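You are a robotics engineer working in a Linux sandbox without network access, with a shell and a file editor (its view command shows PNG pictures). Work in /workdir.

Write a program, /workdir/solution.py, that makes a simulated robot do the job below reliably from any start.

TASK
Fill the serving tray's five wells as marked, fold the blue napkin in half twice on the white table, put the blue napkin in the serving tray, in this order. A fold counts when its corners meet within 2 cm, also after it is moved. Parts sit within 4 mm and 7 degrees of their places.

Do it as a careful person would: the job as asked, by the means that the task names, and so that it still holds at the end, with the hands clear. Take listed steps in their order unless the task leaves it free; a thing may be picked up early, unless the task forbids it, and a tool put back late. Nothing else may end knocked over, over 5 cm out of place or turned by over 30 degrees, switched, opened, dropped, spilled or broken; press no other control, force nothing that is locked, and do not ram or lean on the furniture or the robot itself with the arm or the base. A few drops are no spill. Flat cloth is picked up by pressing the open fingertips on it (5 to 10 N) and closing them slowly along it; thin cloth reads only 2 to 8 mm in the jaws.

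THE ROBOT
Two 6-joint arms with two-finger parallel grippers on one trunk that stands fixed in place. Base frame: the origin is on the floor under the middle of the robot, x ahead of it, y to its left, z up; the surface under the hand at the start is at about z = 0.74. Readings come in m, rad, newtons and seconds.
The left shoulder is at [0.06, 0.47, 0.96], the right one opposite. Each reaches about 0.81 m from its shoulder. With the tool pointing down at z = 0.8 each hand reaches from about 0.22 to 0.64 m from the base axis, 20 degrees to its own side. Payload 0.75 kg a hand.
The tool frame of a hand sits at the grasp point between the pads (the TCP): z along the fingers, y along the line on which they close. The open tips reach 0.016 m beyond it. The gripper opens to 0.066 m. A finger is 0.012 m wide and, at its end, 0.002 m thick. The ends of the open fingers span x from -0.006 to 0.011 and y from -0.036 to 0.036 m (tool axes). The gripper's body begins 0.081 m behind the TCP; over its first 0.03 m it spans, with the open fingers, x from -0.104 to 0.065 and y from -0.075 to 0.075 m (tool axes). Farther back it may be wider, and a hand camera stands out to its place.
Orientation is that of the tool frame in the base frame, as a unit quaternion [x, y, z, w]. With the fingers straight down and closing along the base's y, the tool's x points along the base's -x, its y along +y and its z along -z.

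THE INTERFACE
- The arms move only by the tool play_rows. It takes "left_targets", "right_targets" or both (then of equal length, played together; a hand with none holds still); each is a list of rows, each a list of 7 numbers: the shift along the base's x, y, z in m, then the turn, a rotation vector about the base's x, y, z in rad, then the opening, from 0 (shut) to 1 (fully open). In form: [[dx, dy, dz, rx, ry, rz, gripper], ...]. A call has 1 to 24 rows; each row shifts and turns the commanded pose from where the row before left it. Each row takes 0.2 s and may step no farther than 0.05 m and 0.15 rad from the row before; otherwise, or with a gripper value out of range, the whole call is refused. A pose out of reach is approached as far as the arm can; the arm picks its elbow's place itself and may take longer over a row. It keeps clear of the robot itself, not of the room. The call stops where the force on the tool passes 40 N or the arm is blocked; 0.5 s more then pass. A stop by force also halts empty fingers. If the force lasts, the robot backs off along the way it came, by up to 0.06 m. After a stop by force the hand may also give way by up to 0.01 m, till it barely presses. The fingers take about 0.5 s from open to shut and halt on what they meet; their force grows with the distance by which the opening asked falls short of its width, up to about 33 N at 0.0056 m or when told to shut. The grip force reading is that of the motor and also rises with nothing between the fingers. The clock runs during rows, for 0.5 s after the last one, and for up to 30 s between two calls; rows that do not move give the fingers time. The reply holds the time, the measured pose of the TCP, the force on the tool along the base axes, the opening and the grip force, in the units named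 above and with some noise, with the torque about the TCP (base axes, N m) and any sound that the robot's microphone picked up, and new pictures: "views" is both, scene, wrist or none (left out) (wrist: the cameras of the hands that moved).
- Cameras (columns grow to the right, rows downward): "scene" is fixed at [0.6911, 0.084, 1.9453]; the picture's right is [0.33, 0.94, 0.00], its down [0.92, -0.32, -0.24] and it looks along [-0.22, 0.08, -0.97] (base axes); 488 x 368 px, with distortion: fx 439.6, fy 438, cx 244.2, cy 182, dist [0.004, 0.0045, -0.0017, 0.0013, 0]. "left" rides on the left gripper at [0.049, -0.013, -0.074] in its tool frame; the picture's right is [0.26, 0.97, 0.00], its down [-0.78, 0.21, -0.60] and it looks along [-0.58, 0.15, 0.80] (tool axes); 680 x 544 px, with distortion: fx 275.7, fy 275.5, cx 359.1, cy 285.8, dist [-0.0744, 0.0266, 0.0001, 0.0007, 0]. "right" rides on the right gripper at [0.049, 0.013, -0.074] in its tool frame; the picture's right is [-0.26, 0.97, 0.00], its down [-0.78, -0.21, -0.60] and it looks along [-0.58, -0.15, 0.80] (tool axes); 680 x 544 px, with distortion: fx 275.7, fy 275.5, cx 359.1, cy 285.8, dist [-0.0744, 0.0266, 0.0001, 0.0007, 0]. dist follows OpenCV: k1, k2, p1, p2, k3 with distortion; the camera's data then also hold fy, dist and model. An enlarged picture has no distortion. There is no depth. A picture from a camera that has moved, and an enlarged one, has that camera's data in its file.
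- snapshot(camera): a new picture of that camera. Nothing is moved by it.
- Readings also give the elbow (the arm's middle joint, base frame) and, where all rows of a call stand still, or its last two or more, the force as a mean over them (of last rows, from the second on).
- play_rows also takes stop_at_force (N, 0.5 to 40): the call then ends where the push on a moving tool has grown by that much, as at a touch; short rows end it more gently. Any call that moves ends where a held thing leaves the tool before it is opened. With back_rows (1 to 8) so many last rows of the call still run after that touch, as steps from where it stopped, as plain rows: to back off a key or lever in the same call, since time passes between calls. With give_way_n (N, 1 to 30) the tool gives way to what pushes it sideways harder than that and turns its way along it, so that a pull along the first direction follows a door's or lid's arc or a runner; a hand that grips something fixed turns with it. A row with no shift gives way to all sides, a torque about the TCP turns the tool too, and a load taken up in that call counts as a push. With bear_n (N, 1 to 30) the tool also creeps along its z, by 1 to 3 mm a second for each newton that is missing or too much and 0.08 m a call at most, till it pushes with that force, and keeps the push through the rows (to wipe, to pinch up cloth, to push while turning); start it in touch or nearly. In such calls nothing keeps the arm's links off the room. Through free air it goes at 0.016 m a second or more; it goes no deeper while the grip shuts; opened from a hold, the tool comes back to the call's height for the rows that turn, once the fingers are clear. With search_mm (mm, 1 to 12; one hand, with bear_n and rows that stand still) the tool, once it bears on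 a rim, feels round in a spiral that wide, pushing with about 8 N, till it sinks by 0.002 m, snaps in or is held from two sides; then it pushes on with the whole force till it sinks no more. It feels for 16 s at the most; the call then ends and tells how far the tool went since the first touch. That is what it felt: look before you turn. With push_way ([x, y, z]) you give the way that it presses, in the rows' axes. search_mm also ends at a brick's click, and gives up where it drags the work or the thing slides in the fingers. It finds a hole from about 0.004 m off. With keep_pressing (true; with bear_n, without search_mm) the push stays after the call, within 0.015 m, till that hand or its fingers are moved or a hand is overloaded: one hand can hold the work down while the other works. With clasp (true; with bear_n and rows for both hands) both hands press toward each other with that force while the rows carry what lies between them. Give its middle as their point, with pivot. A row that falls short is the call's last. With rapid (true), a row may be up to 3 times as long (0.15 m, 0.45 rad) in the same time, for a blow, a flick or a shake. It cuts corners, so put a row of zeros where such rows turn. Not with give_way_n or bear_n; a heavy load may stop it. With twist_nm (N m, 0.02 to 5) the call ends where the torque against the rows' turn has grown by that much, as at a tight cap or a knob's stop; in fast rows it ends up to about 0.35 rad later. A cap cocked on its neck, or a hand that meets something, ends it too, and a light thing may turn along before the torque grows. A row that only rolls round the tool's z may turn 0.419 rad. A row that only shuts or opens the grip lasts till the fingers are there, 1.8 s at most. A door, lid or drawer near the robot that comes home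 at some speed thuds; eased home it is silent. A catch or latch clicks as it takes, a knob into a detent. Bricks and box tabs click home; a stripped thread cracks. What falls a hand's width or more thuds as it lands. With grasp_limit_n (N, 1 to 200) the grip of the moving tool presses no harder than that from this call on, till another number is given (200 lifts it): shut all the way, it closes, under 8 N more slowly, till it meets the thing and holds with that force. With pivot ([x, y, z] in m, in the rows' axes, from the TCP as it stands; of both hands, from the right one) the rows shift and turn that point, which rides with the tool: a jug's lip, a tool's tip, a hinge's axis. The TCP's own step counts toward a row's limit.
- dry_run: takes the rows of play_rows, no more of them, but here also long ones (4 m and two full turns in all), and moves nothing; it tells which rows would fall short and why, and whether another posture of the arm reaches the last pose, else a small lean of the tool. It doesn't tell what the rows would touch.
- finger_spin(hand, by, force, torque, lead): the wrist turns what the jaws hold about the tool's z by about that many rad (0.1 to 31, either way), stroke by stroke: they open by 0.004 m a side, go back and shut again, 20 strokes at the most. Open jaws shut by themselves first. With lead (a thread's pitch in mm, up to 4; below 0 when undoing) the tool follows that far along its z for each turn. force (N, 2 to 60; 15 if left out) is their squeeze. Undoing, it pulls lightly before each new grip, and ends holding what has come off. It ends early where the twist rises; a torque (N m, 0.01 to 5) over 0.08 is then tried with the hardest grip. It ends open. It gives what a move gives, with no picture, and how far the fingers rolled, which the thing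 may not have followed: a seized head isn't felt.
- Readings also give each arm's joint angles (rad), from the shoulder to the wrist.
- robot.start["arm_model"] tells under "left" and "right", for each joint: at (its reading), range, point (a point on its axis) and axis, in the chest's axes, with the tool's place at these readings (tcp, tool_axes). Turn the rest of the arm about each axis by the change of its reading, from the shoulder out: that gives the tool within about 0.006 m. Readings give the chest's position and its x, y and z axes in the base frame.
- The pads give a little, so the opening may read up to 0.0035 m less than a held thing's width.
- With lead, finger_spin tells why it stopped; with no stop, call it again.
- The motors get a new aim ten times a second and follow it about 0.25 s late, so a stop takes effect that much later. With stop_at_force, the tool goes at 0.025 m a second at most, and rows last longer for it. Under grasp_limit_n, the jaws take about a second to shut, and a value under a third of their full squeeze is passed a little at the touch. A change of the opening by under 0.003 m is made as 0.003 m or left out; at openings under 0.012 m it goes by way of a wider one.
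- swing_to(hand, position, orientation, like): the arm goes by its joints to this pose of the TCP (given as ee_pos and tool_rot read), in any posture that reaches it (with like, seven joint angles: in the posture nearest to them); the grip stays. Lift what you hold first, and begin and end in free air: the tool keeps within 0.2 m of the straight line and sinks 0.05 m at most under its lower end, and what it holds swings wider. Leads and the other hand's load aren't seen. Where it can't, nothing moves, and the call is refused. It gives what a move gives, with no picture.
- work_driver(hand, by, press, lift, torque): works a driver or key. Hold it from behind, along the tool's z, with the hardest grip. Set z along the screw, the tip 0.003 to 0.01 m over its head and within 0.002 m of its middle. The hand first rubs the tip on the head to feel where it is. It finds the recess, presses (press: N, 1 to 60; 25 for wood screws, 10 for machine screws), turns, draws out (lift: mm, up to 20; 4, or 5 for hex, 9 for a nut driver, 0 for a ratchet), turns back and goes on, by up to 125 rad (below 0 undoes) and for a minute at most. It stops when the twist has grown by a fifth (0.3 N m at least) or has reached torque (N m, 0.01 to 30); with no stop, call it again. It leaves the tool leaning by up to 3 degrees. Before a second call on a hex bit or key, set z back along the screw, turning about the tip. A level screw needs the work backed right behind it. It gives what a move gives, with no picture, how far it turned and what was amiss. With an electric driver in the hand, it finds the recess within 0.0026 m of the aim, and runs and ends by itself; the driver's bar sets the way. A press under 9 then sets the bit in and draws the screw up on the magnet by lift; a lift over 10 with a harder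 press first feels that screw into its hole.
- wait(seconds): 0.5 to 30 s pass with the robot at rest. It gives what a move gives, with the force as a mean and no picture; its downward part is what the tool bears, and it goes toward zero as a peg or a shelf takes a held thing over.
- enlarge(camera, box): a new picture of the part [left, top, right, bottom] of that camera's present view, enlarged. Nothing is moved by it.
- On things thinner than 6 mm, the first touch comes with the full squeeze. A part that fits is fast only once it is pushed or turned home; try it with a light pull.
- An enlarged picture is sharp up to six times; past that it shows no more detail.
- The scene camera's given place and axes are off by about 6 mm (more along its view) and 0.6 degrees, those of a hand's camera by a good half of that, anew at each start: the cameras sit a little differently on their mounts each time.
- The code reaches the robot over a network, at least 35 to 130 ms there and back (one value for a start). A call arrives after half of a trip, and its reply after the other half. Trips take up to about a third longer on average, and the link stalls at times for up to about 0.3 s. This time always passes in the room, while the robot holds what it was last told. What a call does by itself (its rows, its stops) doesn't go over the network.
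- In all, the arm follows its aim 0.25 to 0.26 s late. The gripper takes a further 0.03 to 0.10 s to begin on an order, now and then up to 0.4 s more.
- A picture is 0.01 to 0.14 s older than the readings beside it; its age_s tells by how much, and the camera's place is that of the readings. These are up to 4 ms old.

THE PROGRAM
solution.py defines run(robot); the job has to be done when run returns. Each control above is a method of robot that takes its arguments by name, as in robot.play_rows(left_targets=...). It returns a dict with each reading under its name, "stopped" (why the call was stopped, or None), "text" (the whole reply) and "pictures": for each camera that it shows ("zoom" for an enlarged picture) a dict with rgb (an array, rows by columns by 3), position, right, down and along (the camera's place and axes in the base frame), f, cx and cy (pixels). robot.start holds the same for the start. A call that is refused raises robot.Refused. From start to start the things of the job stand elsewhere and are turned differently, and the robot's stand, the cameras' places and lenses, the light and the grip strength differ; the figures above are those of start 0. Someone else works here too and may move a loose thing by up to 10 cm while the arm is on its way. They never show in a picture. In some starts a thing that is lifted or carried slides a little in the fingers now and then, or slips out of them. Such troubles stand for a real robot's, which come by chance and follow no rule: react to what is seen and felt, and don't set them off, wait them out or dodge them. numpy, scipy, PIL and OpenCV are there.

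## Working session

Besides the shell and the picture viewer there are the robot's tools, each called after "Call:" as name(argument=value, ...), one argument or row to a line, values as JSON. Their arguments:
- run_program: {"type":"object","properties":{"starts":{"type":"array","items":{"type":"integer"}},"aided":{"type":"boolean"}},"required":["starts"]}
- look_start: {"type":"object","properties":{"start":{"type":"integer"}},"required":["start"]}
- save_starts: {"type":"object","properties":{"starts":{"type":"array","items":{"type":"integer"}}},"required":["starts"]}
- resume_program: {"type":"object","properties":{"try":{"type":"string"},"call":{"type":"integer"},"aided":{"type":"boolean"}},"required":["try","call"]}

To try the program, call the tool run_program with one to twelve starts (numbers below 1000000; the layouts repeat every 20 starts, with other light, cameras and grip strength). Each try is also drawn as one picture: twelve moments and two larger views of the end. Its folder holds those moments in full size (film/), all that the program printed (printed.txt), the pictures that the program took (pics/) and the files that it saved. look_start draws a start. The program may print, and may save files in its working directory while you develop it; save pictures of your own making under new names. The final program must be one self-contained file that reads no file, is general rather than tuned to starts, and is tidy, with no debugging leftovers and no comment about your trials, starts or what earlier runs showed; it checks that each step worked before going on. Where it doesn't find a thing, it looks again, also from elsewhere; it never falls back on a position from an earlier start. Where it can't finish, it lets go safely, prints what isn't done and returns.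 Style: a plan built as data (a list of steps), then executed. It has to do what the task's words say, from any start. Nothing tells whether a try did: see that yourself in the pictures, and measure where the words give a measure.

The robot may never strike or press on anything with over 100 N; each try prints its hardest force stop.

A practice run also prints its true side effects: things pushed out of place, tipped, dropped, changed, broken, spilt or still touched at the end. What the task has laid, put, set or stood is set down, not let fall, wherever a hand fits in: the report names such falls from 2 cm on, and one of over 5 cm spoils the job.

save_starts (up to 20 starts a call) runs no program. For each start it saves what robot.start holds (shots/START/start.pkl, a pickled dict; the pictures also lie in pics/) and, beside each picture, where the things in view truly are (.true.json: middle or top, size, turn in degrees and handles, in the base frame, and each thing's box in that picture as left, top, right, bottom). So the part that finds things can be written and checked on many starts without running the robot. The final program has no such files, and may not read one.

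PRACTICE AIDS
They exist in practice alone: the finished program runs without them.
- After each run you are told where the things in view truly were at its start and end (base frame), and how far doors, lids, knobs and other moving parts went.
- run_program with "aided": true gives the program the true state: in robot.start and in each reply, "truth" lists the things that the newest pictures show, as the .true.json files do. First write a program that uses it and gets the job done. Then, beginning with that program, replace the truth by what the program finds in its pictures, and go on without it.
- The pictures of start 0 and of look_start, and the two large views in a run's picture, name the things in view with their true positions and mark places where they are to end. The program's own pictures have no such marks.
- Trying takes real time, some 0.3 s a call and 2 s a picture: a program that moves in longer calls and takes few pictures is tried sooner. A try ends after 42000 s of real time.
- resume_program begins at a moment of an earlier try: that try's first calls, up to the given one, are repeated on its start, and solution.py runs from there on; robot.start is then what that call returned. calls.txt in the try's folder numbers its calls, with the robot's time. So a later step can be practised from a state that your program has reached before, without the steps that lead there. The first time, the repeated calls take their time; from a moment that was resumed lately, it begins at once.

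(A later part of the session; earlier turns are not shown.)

```bash
cd /workdir && ls src && wc -l src/* && cat src/f_fold.py
```

```text
a_geom.py
b_arm.py
c_cloth_see.py
d_tray_see.py
e_fill.py
f_fold.py
g_carry.py
z_dev.py
   252 src/a_geom.py
   436 src/b_arm.py
   170 src/c_cloth_see.py
   360 src/d_tray_see.py
   552 src/e_fill.py
   461 src/f_fold.py
   147 src/g_carry.py
   115 src/z_dev.py
  2493 total


# ---------------------------------------------------------------- taking hold of cloth

# A pinch: the tool's pose and opening as the fingertips meet the table, and its pose at each width while they shut.
Pinch = namedtuple("Pinch", "tool opening at")


def astride(arm, point, yaw, opening, spare=0.012):
    """A pinch in which both fingers gather the cloth toward the point between them."""
    tool = tip_at(point, pointing_down(yaw))
    tool = arm.leaning(tool, tool[:3, 1], spare)
    return Pinch(tool, opening, lambda width: tool)


def nip(anchor, outward, opening, axes, tilt, lag):
    """A pinch in which one finger stays on the cloth at the anchor and the other one sweeps the border up against it.

    The hand tilts, so that the sweeping finger keeps to the bare table.
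    """
    tilted = turn(np.cross(UP, outward) * tilt)

    def at(width):
        swept = width - lag * min(1, (opening - width) / 0.018)
        sweeper = on_table(anchor) + outward * swept + UP * 0.006 * abs(axes[2, 0])
        return tip_at(sweeper - tilted @ outward * width / 2, tilted @ axes[:3, :3])

    return Pinch(at(opening), opening, at)


def backed_off(arm, tool):
    return arm.leaning(raised(tool @ pose(-0.05 * UP), 0.045), tool[:3, 1], 0.006)


def lift_off(body, arms):
    body.move({arm: [raised(arm.tool, 0.025), backed_off(arm, arm.tool)] for arm in arms}, step=0.025)


def press(body, edges, pinches, force, hover, tries=1, **options):
    """Presses the open fingertips on the cloth; False if the hand cameras do not find its edges where they were.

    With more than one try, a hand that lands off its place or with one finger higher is set down anew.
    """
    body.travel({arm: [cruising(arm, arm.tool), backed_off(arm, each.tool)] for arm, each in pinches.items()},
                {arm: each.opening for arm, each in pinches.items()}, views="wrist")
    goals = {}
    for arm, each in pinches.items():
        if arm.take_bearings(body.hand_view(arm), lambda eye: edges, 0.002 * (hover > 0.02)) is None:
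            arm.widen_doubt(0.25)
            return False
        out = level(arm.bearing(each.tool[:3, 3]))
        give = np.r_[-(0.0004 + 0.00045 * force) * out, 0.009 * np.cross(UP, out)]
        goals[arm] = raised(nudged(each.tool, give, apply(each.tool, TIP)), hover)
    for left_over in range(tries)[::-1]:
        body.travel(goals)
        body.play({arm: [arm.reading_for(goal)] * (6 + int(hover / 0.003)) for arm, goal in goals.items()},
                  bear_n=force, push_way=DOWN, views="wrist", **options)
        for arm, goal in list(goals.items()):
            tool = pinches[arm].tool
            error = np.r_[(apply(arm.tool, TIP) - apply(tool, TIP)) * [1, 1, 0], gap(tool, arm.tool)[3:]]
            note("pressed", arm.name, 1e3 * (apply(arm.tool, TIP) - apply(tool, TIP)), np.degrees(error[3:]))
            goals[arm] = nudged(goal, -0.8 * error, apply(goal, TIP))
            if abs(error[:3] @ tool[:3, 1]) < 0.002 and abs(error[3:] @ np.cross(UP, tool[:3, 1])) < 0.0095:
                del goals[arm]
        if not goals or not left_over:
            return True
        lift_off(body, goals)


def drag(body, edges, holds, shift, force):
    """Presses the open fingertips on the cloth and draws it along by the shift, or till it is taut."""
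    if press(body, edges, holds, force, 0.012):
        ways = {arm: straight(arm.aim, pose(shift) @ arm.aim, 0.006) for arm in holds}
        body.play(ways, bear_n=force, push_way=DOWN)
        for arm, each in holds.items(): note("dragged", arm.name, 1e3 * (apply(arm.tool, TIP) - apply(each.tool, TIP)))
        lift_off(body, holds)


def pinch(body, edges, pinches, force, hover, tries=1, is_sound=lambda: True):
    """Shuts the pressed fingertips along the cloth; False, with the cloth let go, if a hold is empty or not sound."""
    def sweep(shares):
        widths = {arm: np.r_[np.linspace(each.opening, 0.013, 11), np.zeros(4)][shares]
                  for arm, each in pinches.items()}
        ways = {arm: [nudged(arm.aim, gap(each.at(arm.opening), each.at(width))) for width in widths[arm]]
                for arm, each in pinches.items()}
        body.play(ways, widths, bear_n=force, push_way=DOWN, views="wrist")

    if not press(body, edges, pinches, force, hover, tries):
        return False
    sweep(np.arange(1, 15))
    for arm, each in pinches.items(): note("closed", arm.name, 1e3 * (apply(arm.tool, TIP) - apply(each.at(0), TIP)), np.degrees(gap(each.at(0), arm.tool)[3:]), "WIDTH", round(1e3 * arm.width, 1))
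    nap("closed")
    missed = [arm for arm in pinches if arm.width < THINNEST_HOLD]
    if missed:
        lift_off(body, missed)
    elif is_sound():
        return True
    pinches = {arm: each for arm, each in pinches.items() if arm not in missed}
    if pinches:
        sweep(np.arange(10, -1, -1)); nap("undone")
        lift_off(body, pinches)
    return False


def check_hold(arms):
    if min(arm.width for arm in arms) < THINNEST_HOLD:
        raise Trouble("the napkin has slipped out of the fingers")


def let_go(body, arm, outward, opening, way_off=((0, 0.03), (0, 0.08)), veer=0.0):
    """Opens the hand so that the finger on the cloth's side stays and the held tail can fall outward.

    Then the hand leaves by these steps outward and up, and turns about the vertical by veer as it rises.
    """
    apart = arm.tool[:3, 1] * np.sign(arm.tool[:3, 1] @ outward)
    widths = np.linspace(0.014, opening, 4)
    tools = [pose(arm.tool[:3, 3] + apart * width / 2, arm.tool) for width in widths]
    body.play({arm: [arm.reading_for(tool) for tool in tools]}, {arm: widths}, views="wrist")
    nap("opened")
    steps = [np.r_[out * outward + height * UP, veer * max(0, height) / way_off[-1][1] * UP] for out, height in way_off]
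    away = [arm.leaning(nudged(tools[-1], step, apply(tools[-1], TIP)), spare=0.004) for step in steps]
    body.move({arm: away}, step=0.015, views="wrist"); note("wrist", np.degrees(arm.angles[3:])); hands(body)


# ---------------------------------------------------------------- the first fold

CREASE_X, HANGING = 0.364, 0.1575
SCOOP_WAYS = np.radians([-42, -50, -86])
SCOOP_LEAN, SCOOP_OPENING, SCOOP_HEIGHT, HOLD_LEAN = np.radians(57), 0.055, 0.005, np.radians(47)


def scooping(tip, way, lean, opening):
    """The tool with one finger under the other and the lower one's tip at this point, leant along the heading way."""
    tilt = turn(np.cross(level(way), UP) * lean)
    return tip_at(tip + tilt @ level(way) * opening / 2, tilt @ pointing_down(way - np.pi / 2))


def lower_tip(arm):
    return apply(arm.tool, TIP - Y * arm.width / 2)


def draw_clear(body, tray, cloth):
    """Draws the open napkin to the right if it lies too near the tray for the left hand; True if it lay clear."""
    arm, (frame, _) = body.right, cloth.box()
    side = cloth.border(frame[:3, 3], frame[:3, 1])
    hand = apply(astride(body.left, side - 0.024 * frame[:3, 1], heading(-frame[:3, 1]), 0.05).tool, hand_points(0.05))
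    for way in np.arange(0, 0.12, 0.01):
        if min(tray.clearance(points - way * Y) for points in (hand, cloth.outline)) > 0.018 + 0.015 * (way > 0):
            break
    note("draw clear", way)
    hold = astride(arm, cloth.border(frame[:3, 3], -frame[:3, 1]) + 0.035 * frame[:3, 1], heading(frame[:3, 1]), 0.062)
    if way:
        drag(body, cloth.edges, {arm: hold}, -(way + 0.008) * Y, 4)
    return not way


def gathered_evenly(body, before, frame):
    """False if the pinches have drawn in too much: what has slid under the fingers would shorten a layer."""
    with suppress(Trouble):
        after, ways = see_napkin(body, 0.0015), np.outer([-1, 1], frame[:3, 0])
        for middle in apply(frame, np.outer([0.155, -0.155], Y)):
            were, ends = np.array([[cloth.border(middle, way, 0.01) for way in ways] for cloth in (before, after)])
            drawn = np.linalg.norm(ends - were, axis=1)[after.lightness_at(ends + 0.008 * ways) > 0.6]; say("GATHERED", ints(drawn))
            if drawn.max(initial=0) > 0.0295 or drawn.sum() > 0.046:
                return False
    return True


def smooth(body, cloth):
    """Draws one half of the open napkin away from the other, so that a ridge between them flattens out."""
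    frame, _ = cloth.box()
    way = frame[:3, 0] * np.sign(0.46 - frame[0, 3])
    points = {arm: apply(frame, -0.145 * arm.hand * Y) + 0.08 * way for arm in body.arms.values()}
    holds = {arm: astride(arm, point, arm.bearing(point), 0.05, 0.06) for arm, point in points.items()}
    drag(body, cloth.edges, holds, 0.055 * way, 4); nap("smoothed")


def take_sides(body, tray, weave):
    """Pinches the open napkin at the middles of its left and right side; returns the two pinches."""
    rumpled = False
    for attempt in range(12):
        park(body, body.arms.values(), attempt % 2)
        try:
            cloth = see_napkin(body, 0.0015)
            if rumpled:
                rumpled = False
                smooth(body, cloth)
                continue
            if attempt < 3 and not draw_clear(body, tray, cloth):
                continue
            weave.learn(cloth); map_truth(weave)
        except Trouble as t:
            note("take_sides", t)
            continue
        points = {body.left: weave.at(0.003, HALF_SIDE - 0.023), body.right: weave.at(0, 0.018 - HALF_SIDE)}
        line = points[body.left] - points[body.right]
        pinches = {arm: astride(arm, point, heading(line * arm.hand), 0.047) for arm, point in points.items()}
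        if pinch(body, cloth.edges, pinches, 4, 0.01, 4,
                 lambda: attempt > 5 or gathered_evenly(body, cloth, weave.frame)):
            return pinches
        rumpled = True
    raise Trouble("the open napkin is not found or not caught")


def crease_end(arm, tray):
    """How far to the left the folded napkin can be held, with room for the hand to lie low along its end."""
    def hand(ahead, way, lean=SCOOP_LEAN, opening=SCOOP_OPENING):
        tool = scooping(np.array([CREASE_X + ahead, 0.17 * ahead, TABLE_Z + 0.004]), way, lean, opening)
        return apply(tool, np.r_[hand_points(opening), arm.wrist + grid(*[[-0.04, 0, 0.04]] * 3)])

    points = np.concatenate([hand(0, SCOOP_WAYS[0]), hand(0.04, SCOOP_WAYS[1]), hand(0.085, SCOOP_WAYS[1]),
                             *[hand(0.13, way) for way in np.linspace(*SCOOP_WAYS[1:], 4)],
                             hand(0.13, SCOOP_WAYS[2], HOLD_LEAN, 0)])
    return next((y for y in np.arange(0.045, -0.04, -0.005) if tray.clearance(points + y * Y) > 0.016), -0.04)


def fold_once(body, tray, weave):
    """Hangs the napkin by the middles of its sides and lays it down doubled, with the crease toward the robot.

    The left hand turns its wrist over on the way, and stays with its lower finger under the crease's end.
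    """
    left, right = body.left, body.right
    spots = {arm: each.tool for arm, each in take_sides(body, tray, weave).items()}
    origin = flat(apply(spots[left], TIP), heading(apply(spots[left], TIP) - apply(spots[right], TIP)) - np.pi / 2)
    left_y = crease_end(left, tray); note("left_y", left_y)

    def hands(frame):
        return {arm: arm.leaning(frame @ inverse(origin) @ spot, spare=0.012) for arm, spot in spots.items()}

    def above(ahead, height, roll=0.0):
        return pose([CREASE_X + ahead, left_y, TABLE_Z + height] + left.shift * [1, 1, 0], turn(-Y * roll))

    body.travel({arm: raised(arm.tool, 0.04) for arm in spots}, step=0.02)
    run = 1.18 * HANGING + 0.03
    top, start = pose(origin[:3, 3] - 0.02 * X + UP * (HANGING + 0.024), origin), above(run, HANGING + 0.024, 0.13)
    frames = [between(origin, top, 0.5)] + [between(top, start, share) for share in np.linspace(0, 1, 5)]
    poses = [hands(frame) for frame in frames]
    body.move({arm: [each[arm] for each in poses] for arm in spots}, step=0.025, rest=2, views="wrist")
    nap("hanging")
    check_hold(spots)
    frames = [start]
    for frame in (above(run / 2 + 0.015, HANGING / 2 + 0.02, 0.2), above(0.03, 0.018, 0.26), above(0, 0.009, 0.26)):
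        frames += straight(frames[-1], frame, 0.018)
    poses = [hands(frame) for frame in frames]
    tips = np.array([apply(each[left], TIP) for each in poses])
    last = left.reading_for(scooping(tips[-1], SCOOP_WAYS[0], np.radians(44), 0), -1)
    tips += np.linspace(apply(left.aim, TIP) - tips[0], apply(last, TIP) - tips[-1], len(tips))
    wrist = left.angles_for(last, -1)[3:]
    way = left.wrist_way(left.angles_for(left.aim), [wrist[0], 0.2, wrist[2]], [tips[0]] * 10)
    body.play({left: way + way[-1:]})
    over = left.wrist_way(left.angles_for(way[-1], 1), [wrist[0], -0.2, wrist[2]], [tips[0]] * 2)[-1]
    body.swing(left, over, -1)
    way = left.wrist_way(left.angles_for(over, -1), wrist, tips[1:])
    body.play({left: way + way[-1:], right: [right.reading_for(each[right]) for each in poses[1:]]}, views="wrist")
    nap("laid")
    check_hold(spots)
    if left.angles[4] > 0:
        raise Trouble("the left wrist did not stay turned over")
    body.move({right: raised(right.tool, 0.003)}, {right: 0.02}, rest=1)
    away = [hands(above(*place))[right] for place in ((-0.022, 0.02, 0.13), (-0.03, 0.05), (-0.02, 0.1))]
    body.move({right: away}, step=0.025)
    strip = see_strip(body, weave)
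    spread("fold1", weave.frame)
    borders = [strip.border(weave.at(0.06, y), way * weave.frame[:3, 0]) for y in (-0.14, 0.1) for way in (-1, 1)]
    sides = apply(inverse(weave.frame), borders)
    note("sides", ints(sides[:, 0]))
    if np.ptp(sides[:, 0]) > HALF_SIDE + 0.035:
        raise Trouble("the corners of the first fold do not meet")


def see_strip(body, weave):
    """Looks at the napkin folded once, with the right hand out of the way, and finds the frame of its upper layer."""
    for place in (0, 1):
        park(body, [body.right], place)
        try:
            strip = see_napkin(body, 0.0035)
            frame, sides = strip.box()
            guess = frame @ pose([sides[0] / 2 - HALF_SIDE - 0.004, 0, 0])
            weave.follow(strip, guess, lambda threads: threads[:, 0] > 0.05)
            return strip
        except Trouble:
            if place:
                raise


def flat_edges(strip, weave, left_end):
    """The edges of the upper layer's squares where it lies flat, up to this far to the left."""
    local = apply(inverse(weave.frame), strip.edges.points)
    return strip.edges[(local[:, 0] > 0.04) & (local[:, 1] < left_end)]


# ---------------------------------------------------------------- the second fold

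OPEN_TAIL = 0.036
NIP_DEPTHS, NIP_WAY, NIP_LEAN = (0.027, 0.032, 0.029, 0.036, 0.032, 0.04), np.radians(32), np.radians(44)

# Stretches of the way as the end is laid over. A place tells how far short of its goal and how high the left hand is,
# then how far ahead of it and above it the right hand is. That one leaves slack, or the lower layer would turn. Last
# comes the share of STEEPER by which the left hand has turned, so that the held tail will fall off its finger.
# The way is low: cloth that sags between the hands and the fold would roll the fold too far, and it never rolls back.
LAY_OVER = (((0.159, 0.134, -0.008, -0.008, 0.2), (0.08, 0.056, 0.003, 0.003, 0.8)),
            ((0.034, 0.034, 0.001, 0.008, 1),),
            ((0.004, 0.022, -0.001, 0.012, 1), (0.0, 0.014, -0.002, 0.014, 1)))
TAKE_UP = ((0.029, 0.046, 0.001, 0.008, 1), (0.054, 0.07, 0.003, 0.003, 0.8), (0.192, 0.187, -0.008, -0.008, 0))
STEEPER = np.radians([12, -8, -1])
WAY_OFF_CREASE = ((0.01, -0.002), (0.022, -0.002), (0.034, 0.004), (0.044, 0.025), (0.048, 0.07))
WAY_OFF_CORNER = ((0.008, 0.008), (0.017, 0.018), (0.028, 0.03), (0.04, 0.05), (0.045, 0.08))


def take_open_corner(body, tray, weave):
    """Slides the left hand's lower finger along under the strip's end and shuts on both layers near the open corner.

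    The right hand holds the strip down meanwhile.
    """
    arm, opening = body.left, SCOOP_OPENING
    for _ in range(3):
        strip = see_strip(body, weave)
        pin = astride(body.right, weave.at(0.1, -0.03), heading(weave.frame[:3, 1]), 0.06)
        if press(body, flat_edges(strip, weave, 0.13), {body.right: pin}, 3, 0.012, keep_pressing=True):
            break
    frame = weave.frame
    first, (plough, last) = SCOOP_WAYS[0], SCOOP_WAYS[1:] + heading(frame[:3, 0])
    start = lower_tip(arm)
    low = on_table(start) + UP * SCOOP_HEIGHT + 0.006 * level(first)
    goal = weave.at(HALF_SIDE - 0.029, HALF_SIDE - 0.023) + UP * SCOOP_HEIGHT
    state("pinned", arm, low, frame)
    shares = np.linspace(0.2, 1, 5)
    tools = [scooping(start + (low - start) * share, first, np.radians(44 + 13 * share ** 2), opening * share)
             for share in shares]
    widths = [0.0, *np.maximum(opening * shares, 0.013)]
    body.play({arm: [arm.reading_for(tool) for tool in tools + tools[-1:]]}, {arm: widths}, views="wrist")
    state("open", arm, low, frame)
    arm.correct()
    turned = low + 0.3 * (goal - low) + 0.35 * frame[:3, 1] * ((goal - low) @ frame[:3, 1])
    tools = [scooping(low + share * (turned - low), first + share * (plough - first), SCOOP_LEAN, opening)
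             for share in shares]
    tools += [scooping(tip, plough, SCOOP_LEAN, opening) for tip in ((turned + goal) / 2, goal)]
    body.glide(arm, tools, 0.008, views="wrist")
    state("slid", arm, goal, frame)
    tools = [scooping(goal, way, SCOOP_LEAN, opening) for way in np.linspace(plough, last, 8)[1:]]
    body.glide(arm, tools, 0.01, views="wrist")
    state("round", arm, goal, frame)
    widths, shares = [*np.linspace(opening, 0.013, 5)[1:], 0.0, 0.0, 0.0], np.array([0.3, 0.55, 0.8, 1, 1, 1, 1])
    rises, leans = shares * (0.011 - SCOOP_HEIGHT), SCOOP_LEAN + shares * (HOLD_LEAN - SCOOP_LEAN)
    tools = [scooping(goal + UP * rise, last, lean, width) for rise, lean, width in zip(rises, leans, widths)]
    body.play({arm: [arm.reading_for(tool) for tool in tools]}, {arm: widths}, views="wrist")
    state("shut", arm, goal, frame)
    lift_off(body, [body.right])
    check_hold([arm])


def take_closed_corner(body, weave):
    """Nips the crease's left end with the right hand; returns where the nipped place lay, and how far from the end."""
    arm = body.right
    for depth in NIP_DEPTHS:
        strip = see_strip(body, weave)
        across, along = weave.frame[:3, 0], weave.frame[:3, 1]
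        anchor = strip.border(weave.at(0, HALF_SIDE - 0.045), -across) + 0.025 * across + (0.045 - depth) * along
        state("seen", body.left, weave.at(HALF_SIDE, HALF_SIDE), weave.frame)
        outward = level(heading(along) + NIP_WAY)
        hold = nip(anchor, outward, depth + 0.023, pointing_down(heading(outward) - np.pi / 2, NIP_LEAN), 0.035, 0.0035)
        if pinch(body, flat_edges(strip, weave, 0.12), {arm: hold}, 3, 0.016):
            hands(body)
            body.move({arm: tip_at(anchor + 0.004 * across + 0.04 * UP, hold.tool)}, step=0.015, rest=1, views="wrist")
            note("test lift", round(1e3 * arm.width, 1))
            if arm.width > THINNEST_HOLD + 0.0003:
                return anchor, depth
            body.move({arm: tip_at(anchor + 0.01 * UP, hold.tool)}, step=0.015)
            let_go(body, arm, outward, 0.04)
    raise Trouble("the napkin's closed corner is not caught")


def spare_length(body, weave):
    """How much of the laid layer juts out before the left fingertips, told by where its last light stripe lies."""
    view, spares = body.hand_view(body.left), np.arange(-0.017, 0.031, 0.0005)
    backs = HALF_SIDE - weave.threads[:, 1].max() + CHECK_PITCH / 2 - OPEN_TAIL - spares
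    across, along = weave.frame[:3, 0], weave.frame[:3, 1] - 0.09 * UP
    points = apply(body.left.tool, TIP) + grid(np.linspace(0.008, 0.016, 5), backs) @ [across, along]
    red, _, blue = (view.colour(view.project(points)) / view.whites).T
    blueness = ((blue - red) / (blue + red + 0.02)).reshape(5, -1).mean(0)
    paleness = np.convolve(blueness, np.repeat([1 / 8, -1 / 10, 1 / 8], [8, 20, 8]), "valid")
    say("STRIPE", round(1e3 * backs[paleness.argmax() + 18], 1), round(paleness.max(), 2))
    return spares[18 + paleness.argmax()] if paleness.max() > 0.2 else spares[-18]


def see_lower_end(body, weave):
    """Finds the frame of the strip's right end, which lies on the table while the hands hold up the other one."""
    drawn = see_napkin(body, 0.0035)
    end = drawn.outline[drawn.outline[:, 1] < drawn.outline[:, 1].min() + 0.06]
    guess = flat([end[:, 0].max() - HALF_SIDE - 0.003, end[:, 1].min() + HALF_SIDE + 0.005], 0.0)
    weave.follow(drawn, guess, lambda threads: (threads[:, 0] > 0.05) & (threads[:, 1] < -0.06))


def fold_again(body, tray, weave):
    """Lifts the strip's left end by both corners, draws the strip along, and lays that end over on the other one.

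    If the left hand's camera shows that the end would miss its place, it is taken up and laid anew.
    """
    left, right = body.left, body.right
    see_strip(body, weave)
    held = (weave.at(HALF_SIDE, HALF_SIDE) - apply(left.tool, TIP)) @ weave.frame[:3, :3]; note("held", ints(held))
    anchor, depth = take_closed_corner(body, weave)
    tips = {right: anchor, left: on_table(apply(left.tool, TIP))}
    across = weave.frame[:3, 0]
    origin = flat(tips[left], heading(across))
    holds = {arm: inverse(origin) @ tip_at(tip + (arm is right) * 0.002 * across, arm.tool)
             for arm, tip in tips.items()}

    def carry(frames, step, changes=((0, 0, 0),)):
        """Takes both holds through the frames; at each, the right one is ahead and higher, the left one steeper."""
        goals = {arm: [] for arm in holds}
        for frame, (lead, rise, share) in zip(frames, changes):
            for arm, change in ((right, np.r_[0, -lead, rise, 0, 0, 0]), (left, np.r_[0, 0, 0, share * STEEPER])):
                goals[arm].append(arm.leaning(frame @ nudged(holds[arm], change, apply(holds[arm], TIP)), spare=0.004))
        body.travel(goals, step=step, views="wrist")
        hands(body)
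        check_hold(holds)

    def lay(places, step):
        corner = flat(weave.at(HALF_SIDE, -HALF_SIDE), heading(weave.frame[:3, 0]))
        frames = [corner @ pose([0.002 - held[0], OPEN_TAIL + back, height]) for back, height, *_ in places]
        carry(frames, step, [place[2:] for place in places])

    carry([origin @ pose([0, 0, 0.05])], 0.02)
    top = pose([origin[0, 3], 0.14 + left.shift[1], TABLE_Z + 0.19])
    carry([origin @ pose([0, 0.01, 0.11]), top], 0.025, [(0, -0.008, 0)] * 2)
    holds[right][:2, 3] += [-0.005, depth - OPEN_TAIL - apply(inverse(origin), anchor)[1]]
    for left_over in range(3)[::-1]:
        see_lower_end(body, weave)
        state("drawn", left, weave.at(HALF_SIDE, -HALF_SIDE), weave.frame); note("yaw", np.degrees(heading(weave.frame[:3, 0])), np.degrees(heading(across)))
        for places, step in zip(V.get("lay", LAY_OVER), (0.02, 0.012, 0.012)):
            lay(places, step)
        say("WAY", V.get("kind"))
        state("laid", left, weave.at(HALF_SIDE, -HALF_SIDE), weave.frame)
        spare = spare_length(body, weave)
        if spare < 0.008 or not left_over:
            break
        lay(TAKE_UP, 0.02)
    let_go(body, right, -weave.frame[:3, 1], 0.044, WAY_OFF_CREASE, -0.26)
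    unwind(body, right, 1.75)
    park(body, [right])
    jut = 0.01 * (spare > 0.008)
    let_go(body, left, -weave.frame[:3, 1], 0.046, [(out + jut, max(0.002, up - jut)) for out, up in WAY_OFF_CORNER])
    spread("left off", weave.frame)
    body.move({left: left.leaning(top @ holds[left], spare=0.004)})
    body.swing(left, left.reading_for(pose([0.36, 0.25, 1.0], pointing_down(-1.6)), 1), 1)
    see_square(body, 0.0)


def see_square(body, floor):
    """Looks at the napkin with the hands out of the way, and makes sure that it lies folded to a quarter."""
    for place in (0, 1):
        park(body, body.arms.values(), place)
        try:
            square = see_napkin(body, floor + 0.007); note("square", ints(square.box()[1]))
            if abs(square.box()[1] - HALF_SIDE).max() > 0.038:
                raise Trouble("the napkin does not lie folded with its corners together")
            return square
        except Trouble:
            if place:
                raise
```

```bash
cd /workdir && cat runs/132_start552/log.txt 2>/dev/null | head -120; ls runs/132_start552; cat dev/clean.py
```

```text
VARIANT {'kind': 'plain'}
STEP find the tray and its parts 0
[1] t=3.8 (3) | l [239.8 561.7 998.8] e[-0.2  1.7 -1.2] F[2. 0. 2.] w65.9 | r [ 239.8 -497.1  999.1] e[-0.2  2.9 -0.9] F[4. 1. 2.] w65.9 
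    tray fit 389 0.91 [ 1.   0.7 -0.7  0.   0.   9.6]
    seated? butter pot 0.01 [-4.9 -7.3]
    seated? dip pot 0.01 [-1.2  4.1]
    seated? salt shaker 0.03 [ 0.5 -7. ]
    seated? pepper shaker 0.03 [ 1.4 -8.1]
    seated? juice glass 0.12 [ 4.  -7.6]
    spotted butter pot spot_standing True 0.71 [371.  429.2 788. ]
    spotted dip pot spot_standing True 0.75 [368.1 328.8 792. ]
    spotted salt shaker spot_standing True 0.84 [465.1 375.9 799.5]
    spotted pepper shaker spot_standing True 0.83 [467.8 461.3 799.5]
    spotted juice glass spot_standing True 1.08 [461.7 280.5 826. ]
[4] t=8.8 (16) | l [482.  395.6 904.8] e[ 0.3  0.2 -0.2] F[-8.  1. -2.] w65.9 
    bearings left 299 0.92 2.3 [ -4.3  14.5   1.1 -17.4 -20.   86.4] [-0.   0.1  0.1]
[5] t=11.9 (19) | l [467.8 338.3 905.9] e[0.6 1.3 1. ] F[-7.  3. -0.] w65.9 
    bearings left 272 1.0 0.8 [-0.3  0.5  0.1  0.4  2.3 -4.5] [-0.   0.  -0.3]
    shakers [(np.float64(0.16495646069810982), 1), (np.float64(0.5159050783063905), 0)]
STEP fold the napkin in half 5
[6] t=14.8 (20) | l [240.8 560.1 998.4] e[ 0.7  0.4 -1.5] F[5. 1. 2.] w65.9 | r [ 240.5 -501.3 1000.1] e[ 0.5 -1.3  0.1] F[-4.  2. -4.] w65.9 
    draw clear 0.0
    truth map residual [ 1.3  1.3  0.2 -0.3  0.8 -1.1 -2.3  0.1]
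[9] t=20.1 (26) | l [419.   35.9 851.9] e[ 0.7 -2.3  0.8] F[-8. 11.  1.] w48.0 | r [ 487.9 -271.9  851.9] e[ 1.2 -2.8  0.9] F[-8. -4.  0.] w47.0 
    bearings left 502 1.0 2.2 [ 1.2  0.7 -1.7  7.6  2.2  0.6] [0. 0. 0.]
    bearings right 498 1.0 1.9 [ 1.1 17.1  0.5 30.5 18.6 32.2] [0. 0. 0.]
[10] t=21.8 (27) | l [416.2  37.6 765.8] e[-1.3 -0.1 -0.2] F[ 1. -2.  2.] w48.0 | r [ 485.  -269.4  764.9] e[-0.   0.8 -0.9] F[1. 1. 2.] w47.0 
[11] t=24.3 (35) | l [416.6  36.1 758.3] e[-0.9 -1.6 -7.7] F[-7.  9.  6.] w47.7 | r [ 485.  -270.6  757.7] e[-0.  -0.3 -8.1] F[-4. -1.  7.] w46.7 
    pressed left [-2.1  0.1  2.2] [ 0.6  0.2 -0.5]
    pressed right [-1.8 -1.6  1.8] [-0.5  0.5 -0.3]
[12] t=25.8 (37) | l [418.2  33.5 856.9] e[ 1.7 -4.2  3.7] F[ 0. -2. -4.] w47.7 | r [ 489.9 -269.   854.2] e[4.3 1.1 1.7] F[ 0.  1. -4.] w47.0 
[13] t=27.2 (38) | l [419.6  36.8 772.1] e[ 0.5 -1.   6. ] F[-2.  2.  3.] w47.7 | r [ 489.1 -268.1  767.7] e[2.8 0.9 1.8] F[1. 0. 2.] w47.0 
[14] t=29.6 (45) | l [420.8  36.7 758.3] e[ 1.6 -1.2 -7.8] F[-3.  3.  7.] w47.4 | r [ 487.  -269.9  757.6] e[ 0.6 -0.8 -8.3] F[-2. -1.  7.] w47.0 
    pressed left [2.  0.4 2.1] [-0.6 -0.   0.6]
    pressed right [ 0.3 -0.7  1.5] [ 0.2 -0.1  0.4]
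[15] t=31.5 (50) | l [423.4  37.8 855.8] e[ 3.  -1.4  2.7] F[ 0. -1. -5.] w47.4 
[16] t=32.9 (54) | l [420.2  37.4 770. ] e[ 2.7 -0.1  4. ] F[ 1. -0.  3.] w47.4 
[17] t=36.0 (64) | l [418.2  37.3 758. ] e[ 0.7 -0.1 -8. ] F[-6.  8.  6.] w44.5 
    pressed left [-0.5  1.3  1.9] [ 0.5 -0.  -0.3]
[18] t=39.4 (77) | l [417.7  35.2 758.3] e[-0.5 -2.1  0.3] F[-1.  1.  7.] w2.6 | r [ 487.6 -270.4  757.8] e[ 0.6 -0.5  0.3] F[-2. -1.  8.] w1.9 
    closed left [-0.9 -0.9  2.2] [ 0.1 -0.1 -0.5] WIDTH 2.6
    closed right [ 0.9 -1.2  1.8] [-0.   0.1  0.5] WIDTH 1.9
    NAPKIN closed [[275, 36, 741], [326, -325, 741], [647, -275, 741], [570, 80, 741]] 0.762 0.9 d03 d12 d01 d23 d02 d13 298 325 365 363 485 473
GATHERED [43, 16]
[21] t=42.7 (91) | l [419.4  37.4 758.3] e[1.7 2.1 0. ] F[ 2. -2.  5.] w47.0 | r [ 488.9 -271.1  757.7] e[ 1.3 -0.7 -0.1] F[-4. -2.  8.] w46.4 
    NAPKIN undone [[265, 36, 741], [307, -325, 741], [658, -274, 741], [583, 82, 741]] 0.755 0.98 d03 d12 d01 d23 d02 d13 321 355 363 364 501 492
[22] t=44.4 (95) | l [419.2  37.3 855.5] e[ 0.4 -1.8  2.3] F[ 1.  0. -4.] w47.4 | r [ 490.6 -270.7  853.1] e[1.6 0.5 0.6] F[-0.  1. -4.] w46.4 
[23] t=49.3 (97) | l [ 117.2  699.3 1002.3] e[-3.2 -0.6  2.3] F[-1. -5. -3.] w47.4 | r [ 119.2 -658.1  999.8] e[-0.9  2.3  0.1] F[-0.  4. -2.] w46.4 
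[26] t=54.8 (103) | l [486.8  69.  840.7] e[-2.9 -0.7  1.5] F[-6.  5.  1.] w50.2 | r [ 557.7 -244.3  851.4] e[ 1.1 -0.2  0.7] F[-10.  -4.   1.] w49.6 
    bearings left 260 0.76 1.1 [ 0.3  1.  -0.2  1.9  2.4 -0.1] [0. 0. 0.]
    bearings right 167 0.98 0.9 [-0.1 -1.8 -0.2  1.2 -0.7 -1.6] [0. 0. 0.]
[27] t=56.3 (104) | l [510.1  47.6 767.8] e[-0.5 -2.6  1. ] F[-7.  6.  4.] w50.2 | r [ 560.9 -240.6  772.1] e[1.8 2.4 4. ] F[-2. -1.  3.] w49.6 
[28] t=58.9 (111) | l [514.3  47.2 760.5] e[ 3.7 -3.1 -6.4] F[-6.  6.  6.] w50.2 | r [ 559.6 -239.5  758. ] e[  0.5   3.6 -10.1] F[-7. -3.  6.] w49.6 
    pressed left [ 2.5 -1.8  5.7] [-0.2 -0.7  0.2]
    pressed right [-1.3  2.5  1.7] [0.  0.2 0.3]
[29] t=61.5 (119) | l [564.7  50.8 760.1] e[-4.2 -5.4 -0.4] F[-9.  5.  7.] w50.2 | r [ 611.6 -227.8  758.1] e[-2.   2.6  0.1] F[-13.  -4.   7.] w49.6 
    dragged left [52.8  1.7  5.4]
    dragged right [50.6 14.1  1.8]
[30] t=62.9 (122) | l [550.   78.4 846.3] e[8.  6.4 2. ] F[ 9. -7. -4.] w50.2 | r [ 610.3 -227.4  854.4] e[2.7 2.5 1.8] F[ 1.  1. -5.] w49.6 
    NAPKIN smoothed [[288, 23, 741], [362, -333, 741], [711, -263, 741], [636, 86, 741]] 0.746 1.0 d03 d12 d01 d23 d02 d13 354 356 364 357 511 501
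[31] t=67.0 (124) | l [ 247.4  563.6 1002.6] e[7.3 3.8 2.6] F[ 0. -1. -4.] w50.2 | r [ 242.3 -500.8 1002.4] e[ 1.9 -0.7  2.7] F[ 5. -2.  2.] w49.6 
    draw clear 0.0
    truth map residual [ 1.7  2.1  0.6 -0.7  0.8 -1.5 -3.1  0.1]
[34] t=71.6 (130) | l [475.7  56.1 854.4] e[7.8 5.3 4.5] F[-10.  10.  -0.] w47.4 | r [ 540.  -265.1  854.8] e[ 4.4 -1.5  4. ] F[-10.  -3.   0.] w46.4 
    bearings left 487 0.96 1.0 [-0.3 -0.4 -0.3  3.2 -0.1  1.2] [0. 0. 0.]
    bearings right 482 0.98 0.8 [-0.5 -0.5 -0.1  0.3 -1.9 -1.8] [0. 0. 0.]
[35] t=73.1 (131) | l [474.9  42.1 767.8] e[6.  1.6 1.5] F[-10.  10.   2.] w47.4 | r [ 537.3 -267.5  766.2] e[ 3.7 -3.   0.4] F[-1. -0.  4.] w46.4 
[36] t=75.5 (137) | l [472.6  37.7 759.7] e[ 3.6 -2.8 -6.6] F[-6.  6.  6.] w47.0 | r [ 534.6 -264.3  757.2] e[ 1.1  0.3 -8.6] F[-2. -2.  7.] w46.4 
    pressed left [ 2.3 -1.5  3.4] [-0.5 -0.1  0.3]
    pressed right [-0.7 -0.8  1.2] [-0.1 -0.   0.2]
[37] t=78.9 (150) | l [472.7  34.7 759.7] e[ 0.1 -3.  -0.1] F[-2.  2.  8.] w2.2 | r [ 535.1 -264.1  757.1] e[0.5 0.3 0. ] F[2. 1. 7.] w2.2 
    closed left [ 2.5 -4.6  3.3] [-0.8 -0.4  0.3] WIDTH 2.2
    closed right [-0.2 -0.6  1.2] [-0.3 -0.1  0.3] WIDTH 2.2
    NAPKIN closed [[309, 27, 741], [380, -330, 741], [695, -272, 741], [621, 84, 741]] 0.756 0.92 d03 d12 d01 d23 d02 d13 317 320 364 364 488 479
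GATHERED [20, 14]
GATHERED [18, 16]
    left_y 0.04
[40] t=80.7 (158) | l [472.8  35.1 799.4] e[ 0.1  0.5 -0.2] F[ 2. -0. -5.] w2.2 | r [ 536.3 -261.5  797.4] e[1.2 2.7 0.5] F[ 1. -0. -4.] w2.2 
[41] t=84.7 (171) | l [565.4  57.4 934.3] e[-2.1 -0.4 -1.7] F[-3.  2.  2.] w2.2 | r [ 571.1 -251.7  939.5] e[-0.7  3.3  2.4] F[-11.  -5.  -2.] w2.2 
    NAPKIN hanging [[577, 73, 754], [570, -289, 758], [579, -297, 761], [578, 65, 758]] 0.936 0.11 d03 d12 d01 d23 d02 d13 9 12 362 362 370 354
[42] t=87.7 (179) | l [563.6  63.6 929.7] e[-0.5 -1.2 -1.4] F[10. -6. -5.] w2.2 
[43] t=88.9 (183) | l [560.5  63.2 928.6] e[-0.4 -0.7  0.5] F[ 7. -4. -4.] w2.2 
[44] t=93.0 (198) | l [348.5  58.9 761.7] e[ 0.9 -0.1  1.2] F[ 2. -4. -3.] w2.2 | r [ 354.3 -253.   764.2] e[ 0.4  2.2 -0.2] F[ 4.  5. -4.] w2.2 
    NAPKIN laid [[522, 78, 741], [517, -284, 741], [520, -289, 742], [514, 74, 742]] 0.761 0.51 d03 d12 d01 d23 d02 d13 9 6 362 363 367 358
[45] t=94.2 (201) | r [ 355.4 -250.   767.7] e[1.  3.2 0.5] F[-1. -0. -5.] w20.2 
[46] t=96.1 (205) | r [ 338.6 -252.2  856.9] e[0.6 2.9 1. ] F[-0.  0. -5.] w20.2 
[47] t=99.9 (215) | r [ 241.4 -496.1 1000.3] e[1.3 3.9 0.6] F[ 0.  0. -3.] w20.2 
SPREAD fold1 370 [[0, 367, 1], [-2, 3, 1], [2, -3, 2], [-8, 363, 2]] at [520, -272] top 0.761 0.52
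    sides [-2, 178, 1, 178]
STEP take the folded napkin's open corner 49
[50] t=101.6 (221) | r [ 240.5 -500.6 1000.9] e[ 0.2 -0.5  1.2] F[3. 0. 1.] w20.2 
[53] t=105.9 (234) | r [ 448.2 -117.1  854.7] e[-1.   3.4  4. ] F[-8. -8.  1.] w60.2 
    bearings right 197 0.94 1.4 [ 1.7 -0.2  1.2 -1.2  0.6 -1.4] [0. 0. 0.]
[54] t=107.4 (238) | r [ 448.  -119.3  769.7] e[0.1 2.3 2. ] F[-0.  1.  2.] w60.2 
[55] t=110.0 (245) | r [ 447.3 -120.6  758.9] e[-0.6  1.1 -8.9] F[-3. -2.  6.] w60.2 
    pressed right [-1.9 -0.4  2.9] [-0.5  0.4 -0.2]
AT pinned tip off [-4, 4, 5] corners from goal [[159, 45, 1], [157, -320, 1], [160, -325, 2], [151, 40, 2]] top 0.762 w 2.2
[56] t=111.8 (251) | l [360.2  48.2 776.5] e[-0.9  0.8 -0.2] F[ 1. -2.  3.] w55.4 
AT open tip off [-1, 1, 0] corners from goal [[159, 45, 1], [157, -320, 1], [160, -325, 2], [152, 40, 2]] top 0.759 w 55.4
[57] t=116.4 (266) | l [490.   57.2 776.7] e[-0.2 -0.6 -0.1] F[-6.  5.  5.] w55.4 
AT slid tip off [0, -1, 0] corners from goal [[31, 32, 8], [27, -331, 1], [30, -336, 2], [25, 27, 8]] top 0.764 w 55.4
[58] t=119.0 (275) | l [487.7  60.4 777.2] e[-0.6  0.7  0.6] F[-7.  5.  5.] w55.4 
AT round tip off [-1, 1, 0] corners from goal [[32, 31, 14], [27, -331, 1], [30, -336, 2], [26, 26, 14]] top 0.76 w 55.4
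[59] t=121.1 (282) | l [487.8  71.3 760.5] e[ 0.2 -1.7 -1.3] F[ 4. -4.  1.] w1.9 
AT shut tip off [0, -1, 4] corners from goal [[28, 29, 23], [27, -331, 1], [30, -336, 2], [22, 21, 27]] top 0.768 w 1.9
[60] t=122.5 (285) | r [ 452.3 -119.7  856.9] e[4.4 0.5 3.3] F[ 1.  1. -4.] w60.2 
STEP fold the napkin in half again 60
[61] t=126.4 (296) | r [ 245.1 -499.2 1001. ] e[4.9 0.8 1.4] F[ 3.  1. -1.] w60.2 
    held [31, 27, -9]
[64] t=128.1 (302) | r [ 239.9 -500.1 1000.6] e[-0.4 -0.1  1. ] F[5. 0. 1.] w60.2 
AT seen tip off [-31, -27, 9] corners from goal [[-4, 3, 24], [-2, -357, 1], [1, -361, 2], [-10, -4, 26]] top 0.768 w 1.9
[67] t=133.0 (317) | r [323.1  55.5 842.3] e[1.5 1.1 2.4] F[-1. -6.  3.] w51.2 
    bearings right 125 0.98 1.7 [ 2.8 -0.8  1.6 -2.8 -3.7 -5.1] [0. 0. 0.]
[68] t=134.2 (320) | r [353.8  70.4 775.5] e[2.7 0.3 0.4] F[-2. -7.  4.] w51.2 
[69] t=137.0 (331) | r [352.8  71.9 760.3] e[  1.4   1.8 -15. ] F[-3. -5.  6.] w50.9 
    pressed right [1.5 0.1 1.4] [ 0.2 -0.2 -0.6]
[70] t=140.4 (346) | r [365.3  59.7 760.7] e[-3.  12.1  0.9] F[1. 6. 7.] w1.9 
    closed right [-0.8 12.7  2.8] [ 1.6 -1.   0.6] WIDTH 1.9
    NAPKIN closed [[521, 72, 765], [505, -273, 741], [507, -278, 742], [514, 66, 766]] 0.768 0.5 d03 d12 d01 d23 d02 d13 9 5 346 345 351 340
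    hands 60 [-118, 3, -2] [-111.  -39.  -21.] [-80.  26. 106.]
calls.pkl
calls.txt
ck_0.pkl
ck_49.pkl
ck_5.pkl
ck_60.pkl
film
film.png
log.txt
pics
printed.txt
solution.py
start.pkl
"""Builds the clean solution.py from src/ without the development aids."""
import re, glob, sys, json, runpy
DEV = r'(?:note|say|trace|nap|state|spread|towed|map_truth|keep)\(|hands\(body\)'
V = json.load(open("dev/V.json"))
out = []
for path in sorted(glob.glob("src/[a-y]_*.py")):
    for line in open(path).read().split("\n")[:-1]:
        text = line.strip()
        if re.match(rf'(?:for [^:]*: |if [^:]*: )?(?:{DEV})', text) or text.endswith("#D"): continue
        out.append(re.sub(rf'; (?:{DEV}).*$', '', line))
text = "\n".join(out) + "\n"
text = re.sub(r'V\["(\w+)"\]', lambda m: repr(V[m.group(1)]), text)
text = text.replace("except Trouble as t:", "except Trouble:")
target = sys.argv[1] if len(sys.argv) > 1 else "solution.py"
open(target, "w").write(text)
m = runpy.run_path(target); assert "run" in m
print("clean", len(out), "lines; longest", max(map(len, out)), "; left over:", re.findall(rf'\b(?:{DEV})', text))
```

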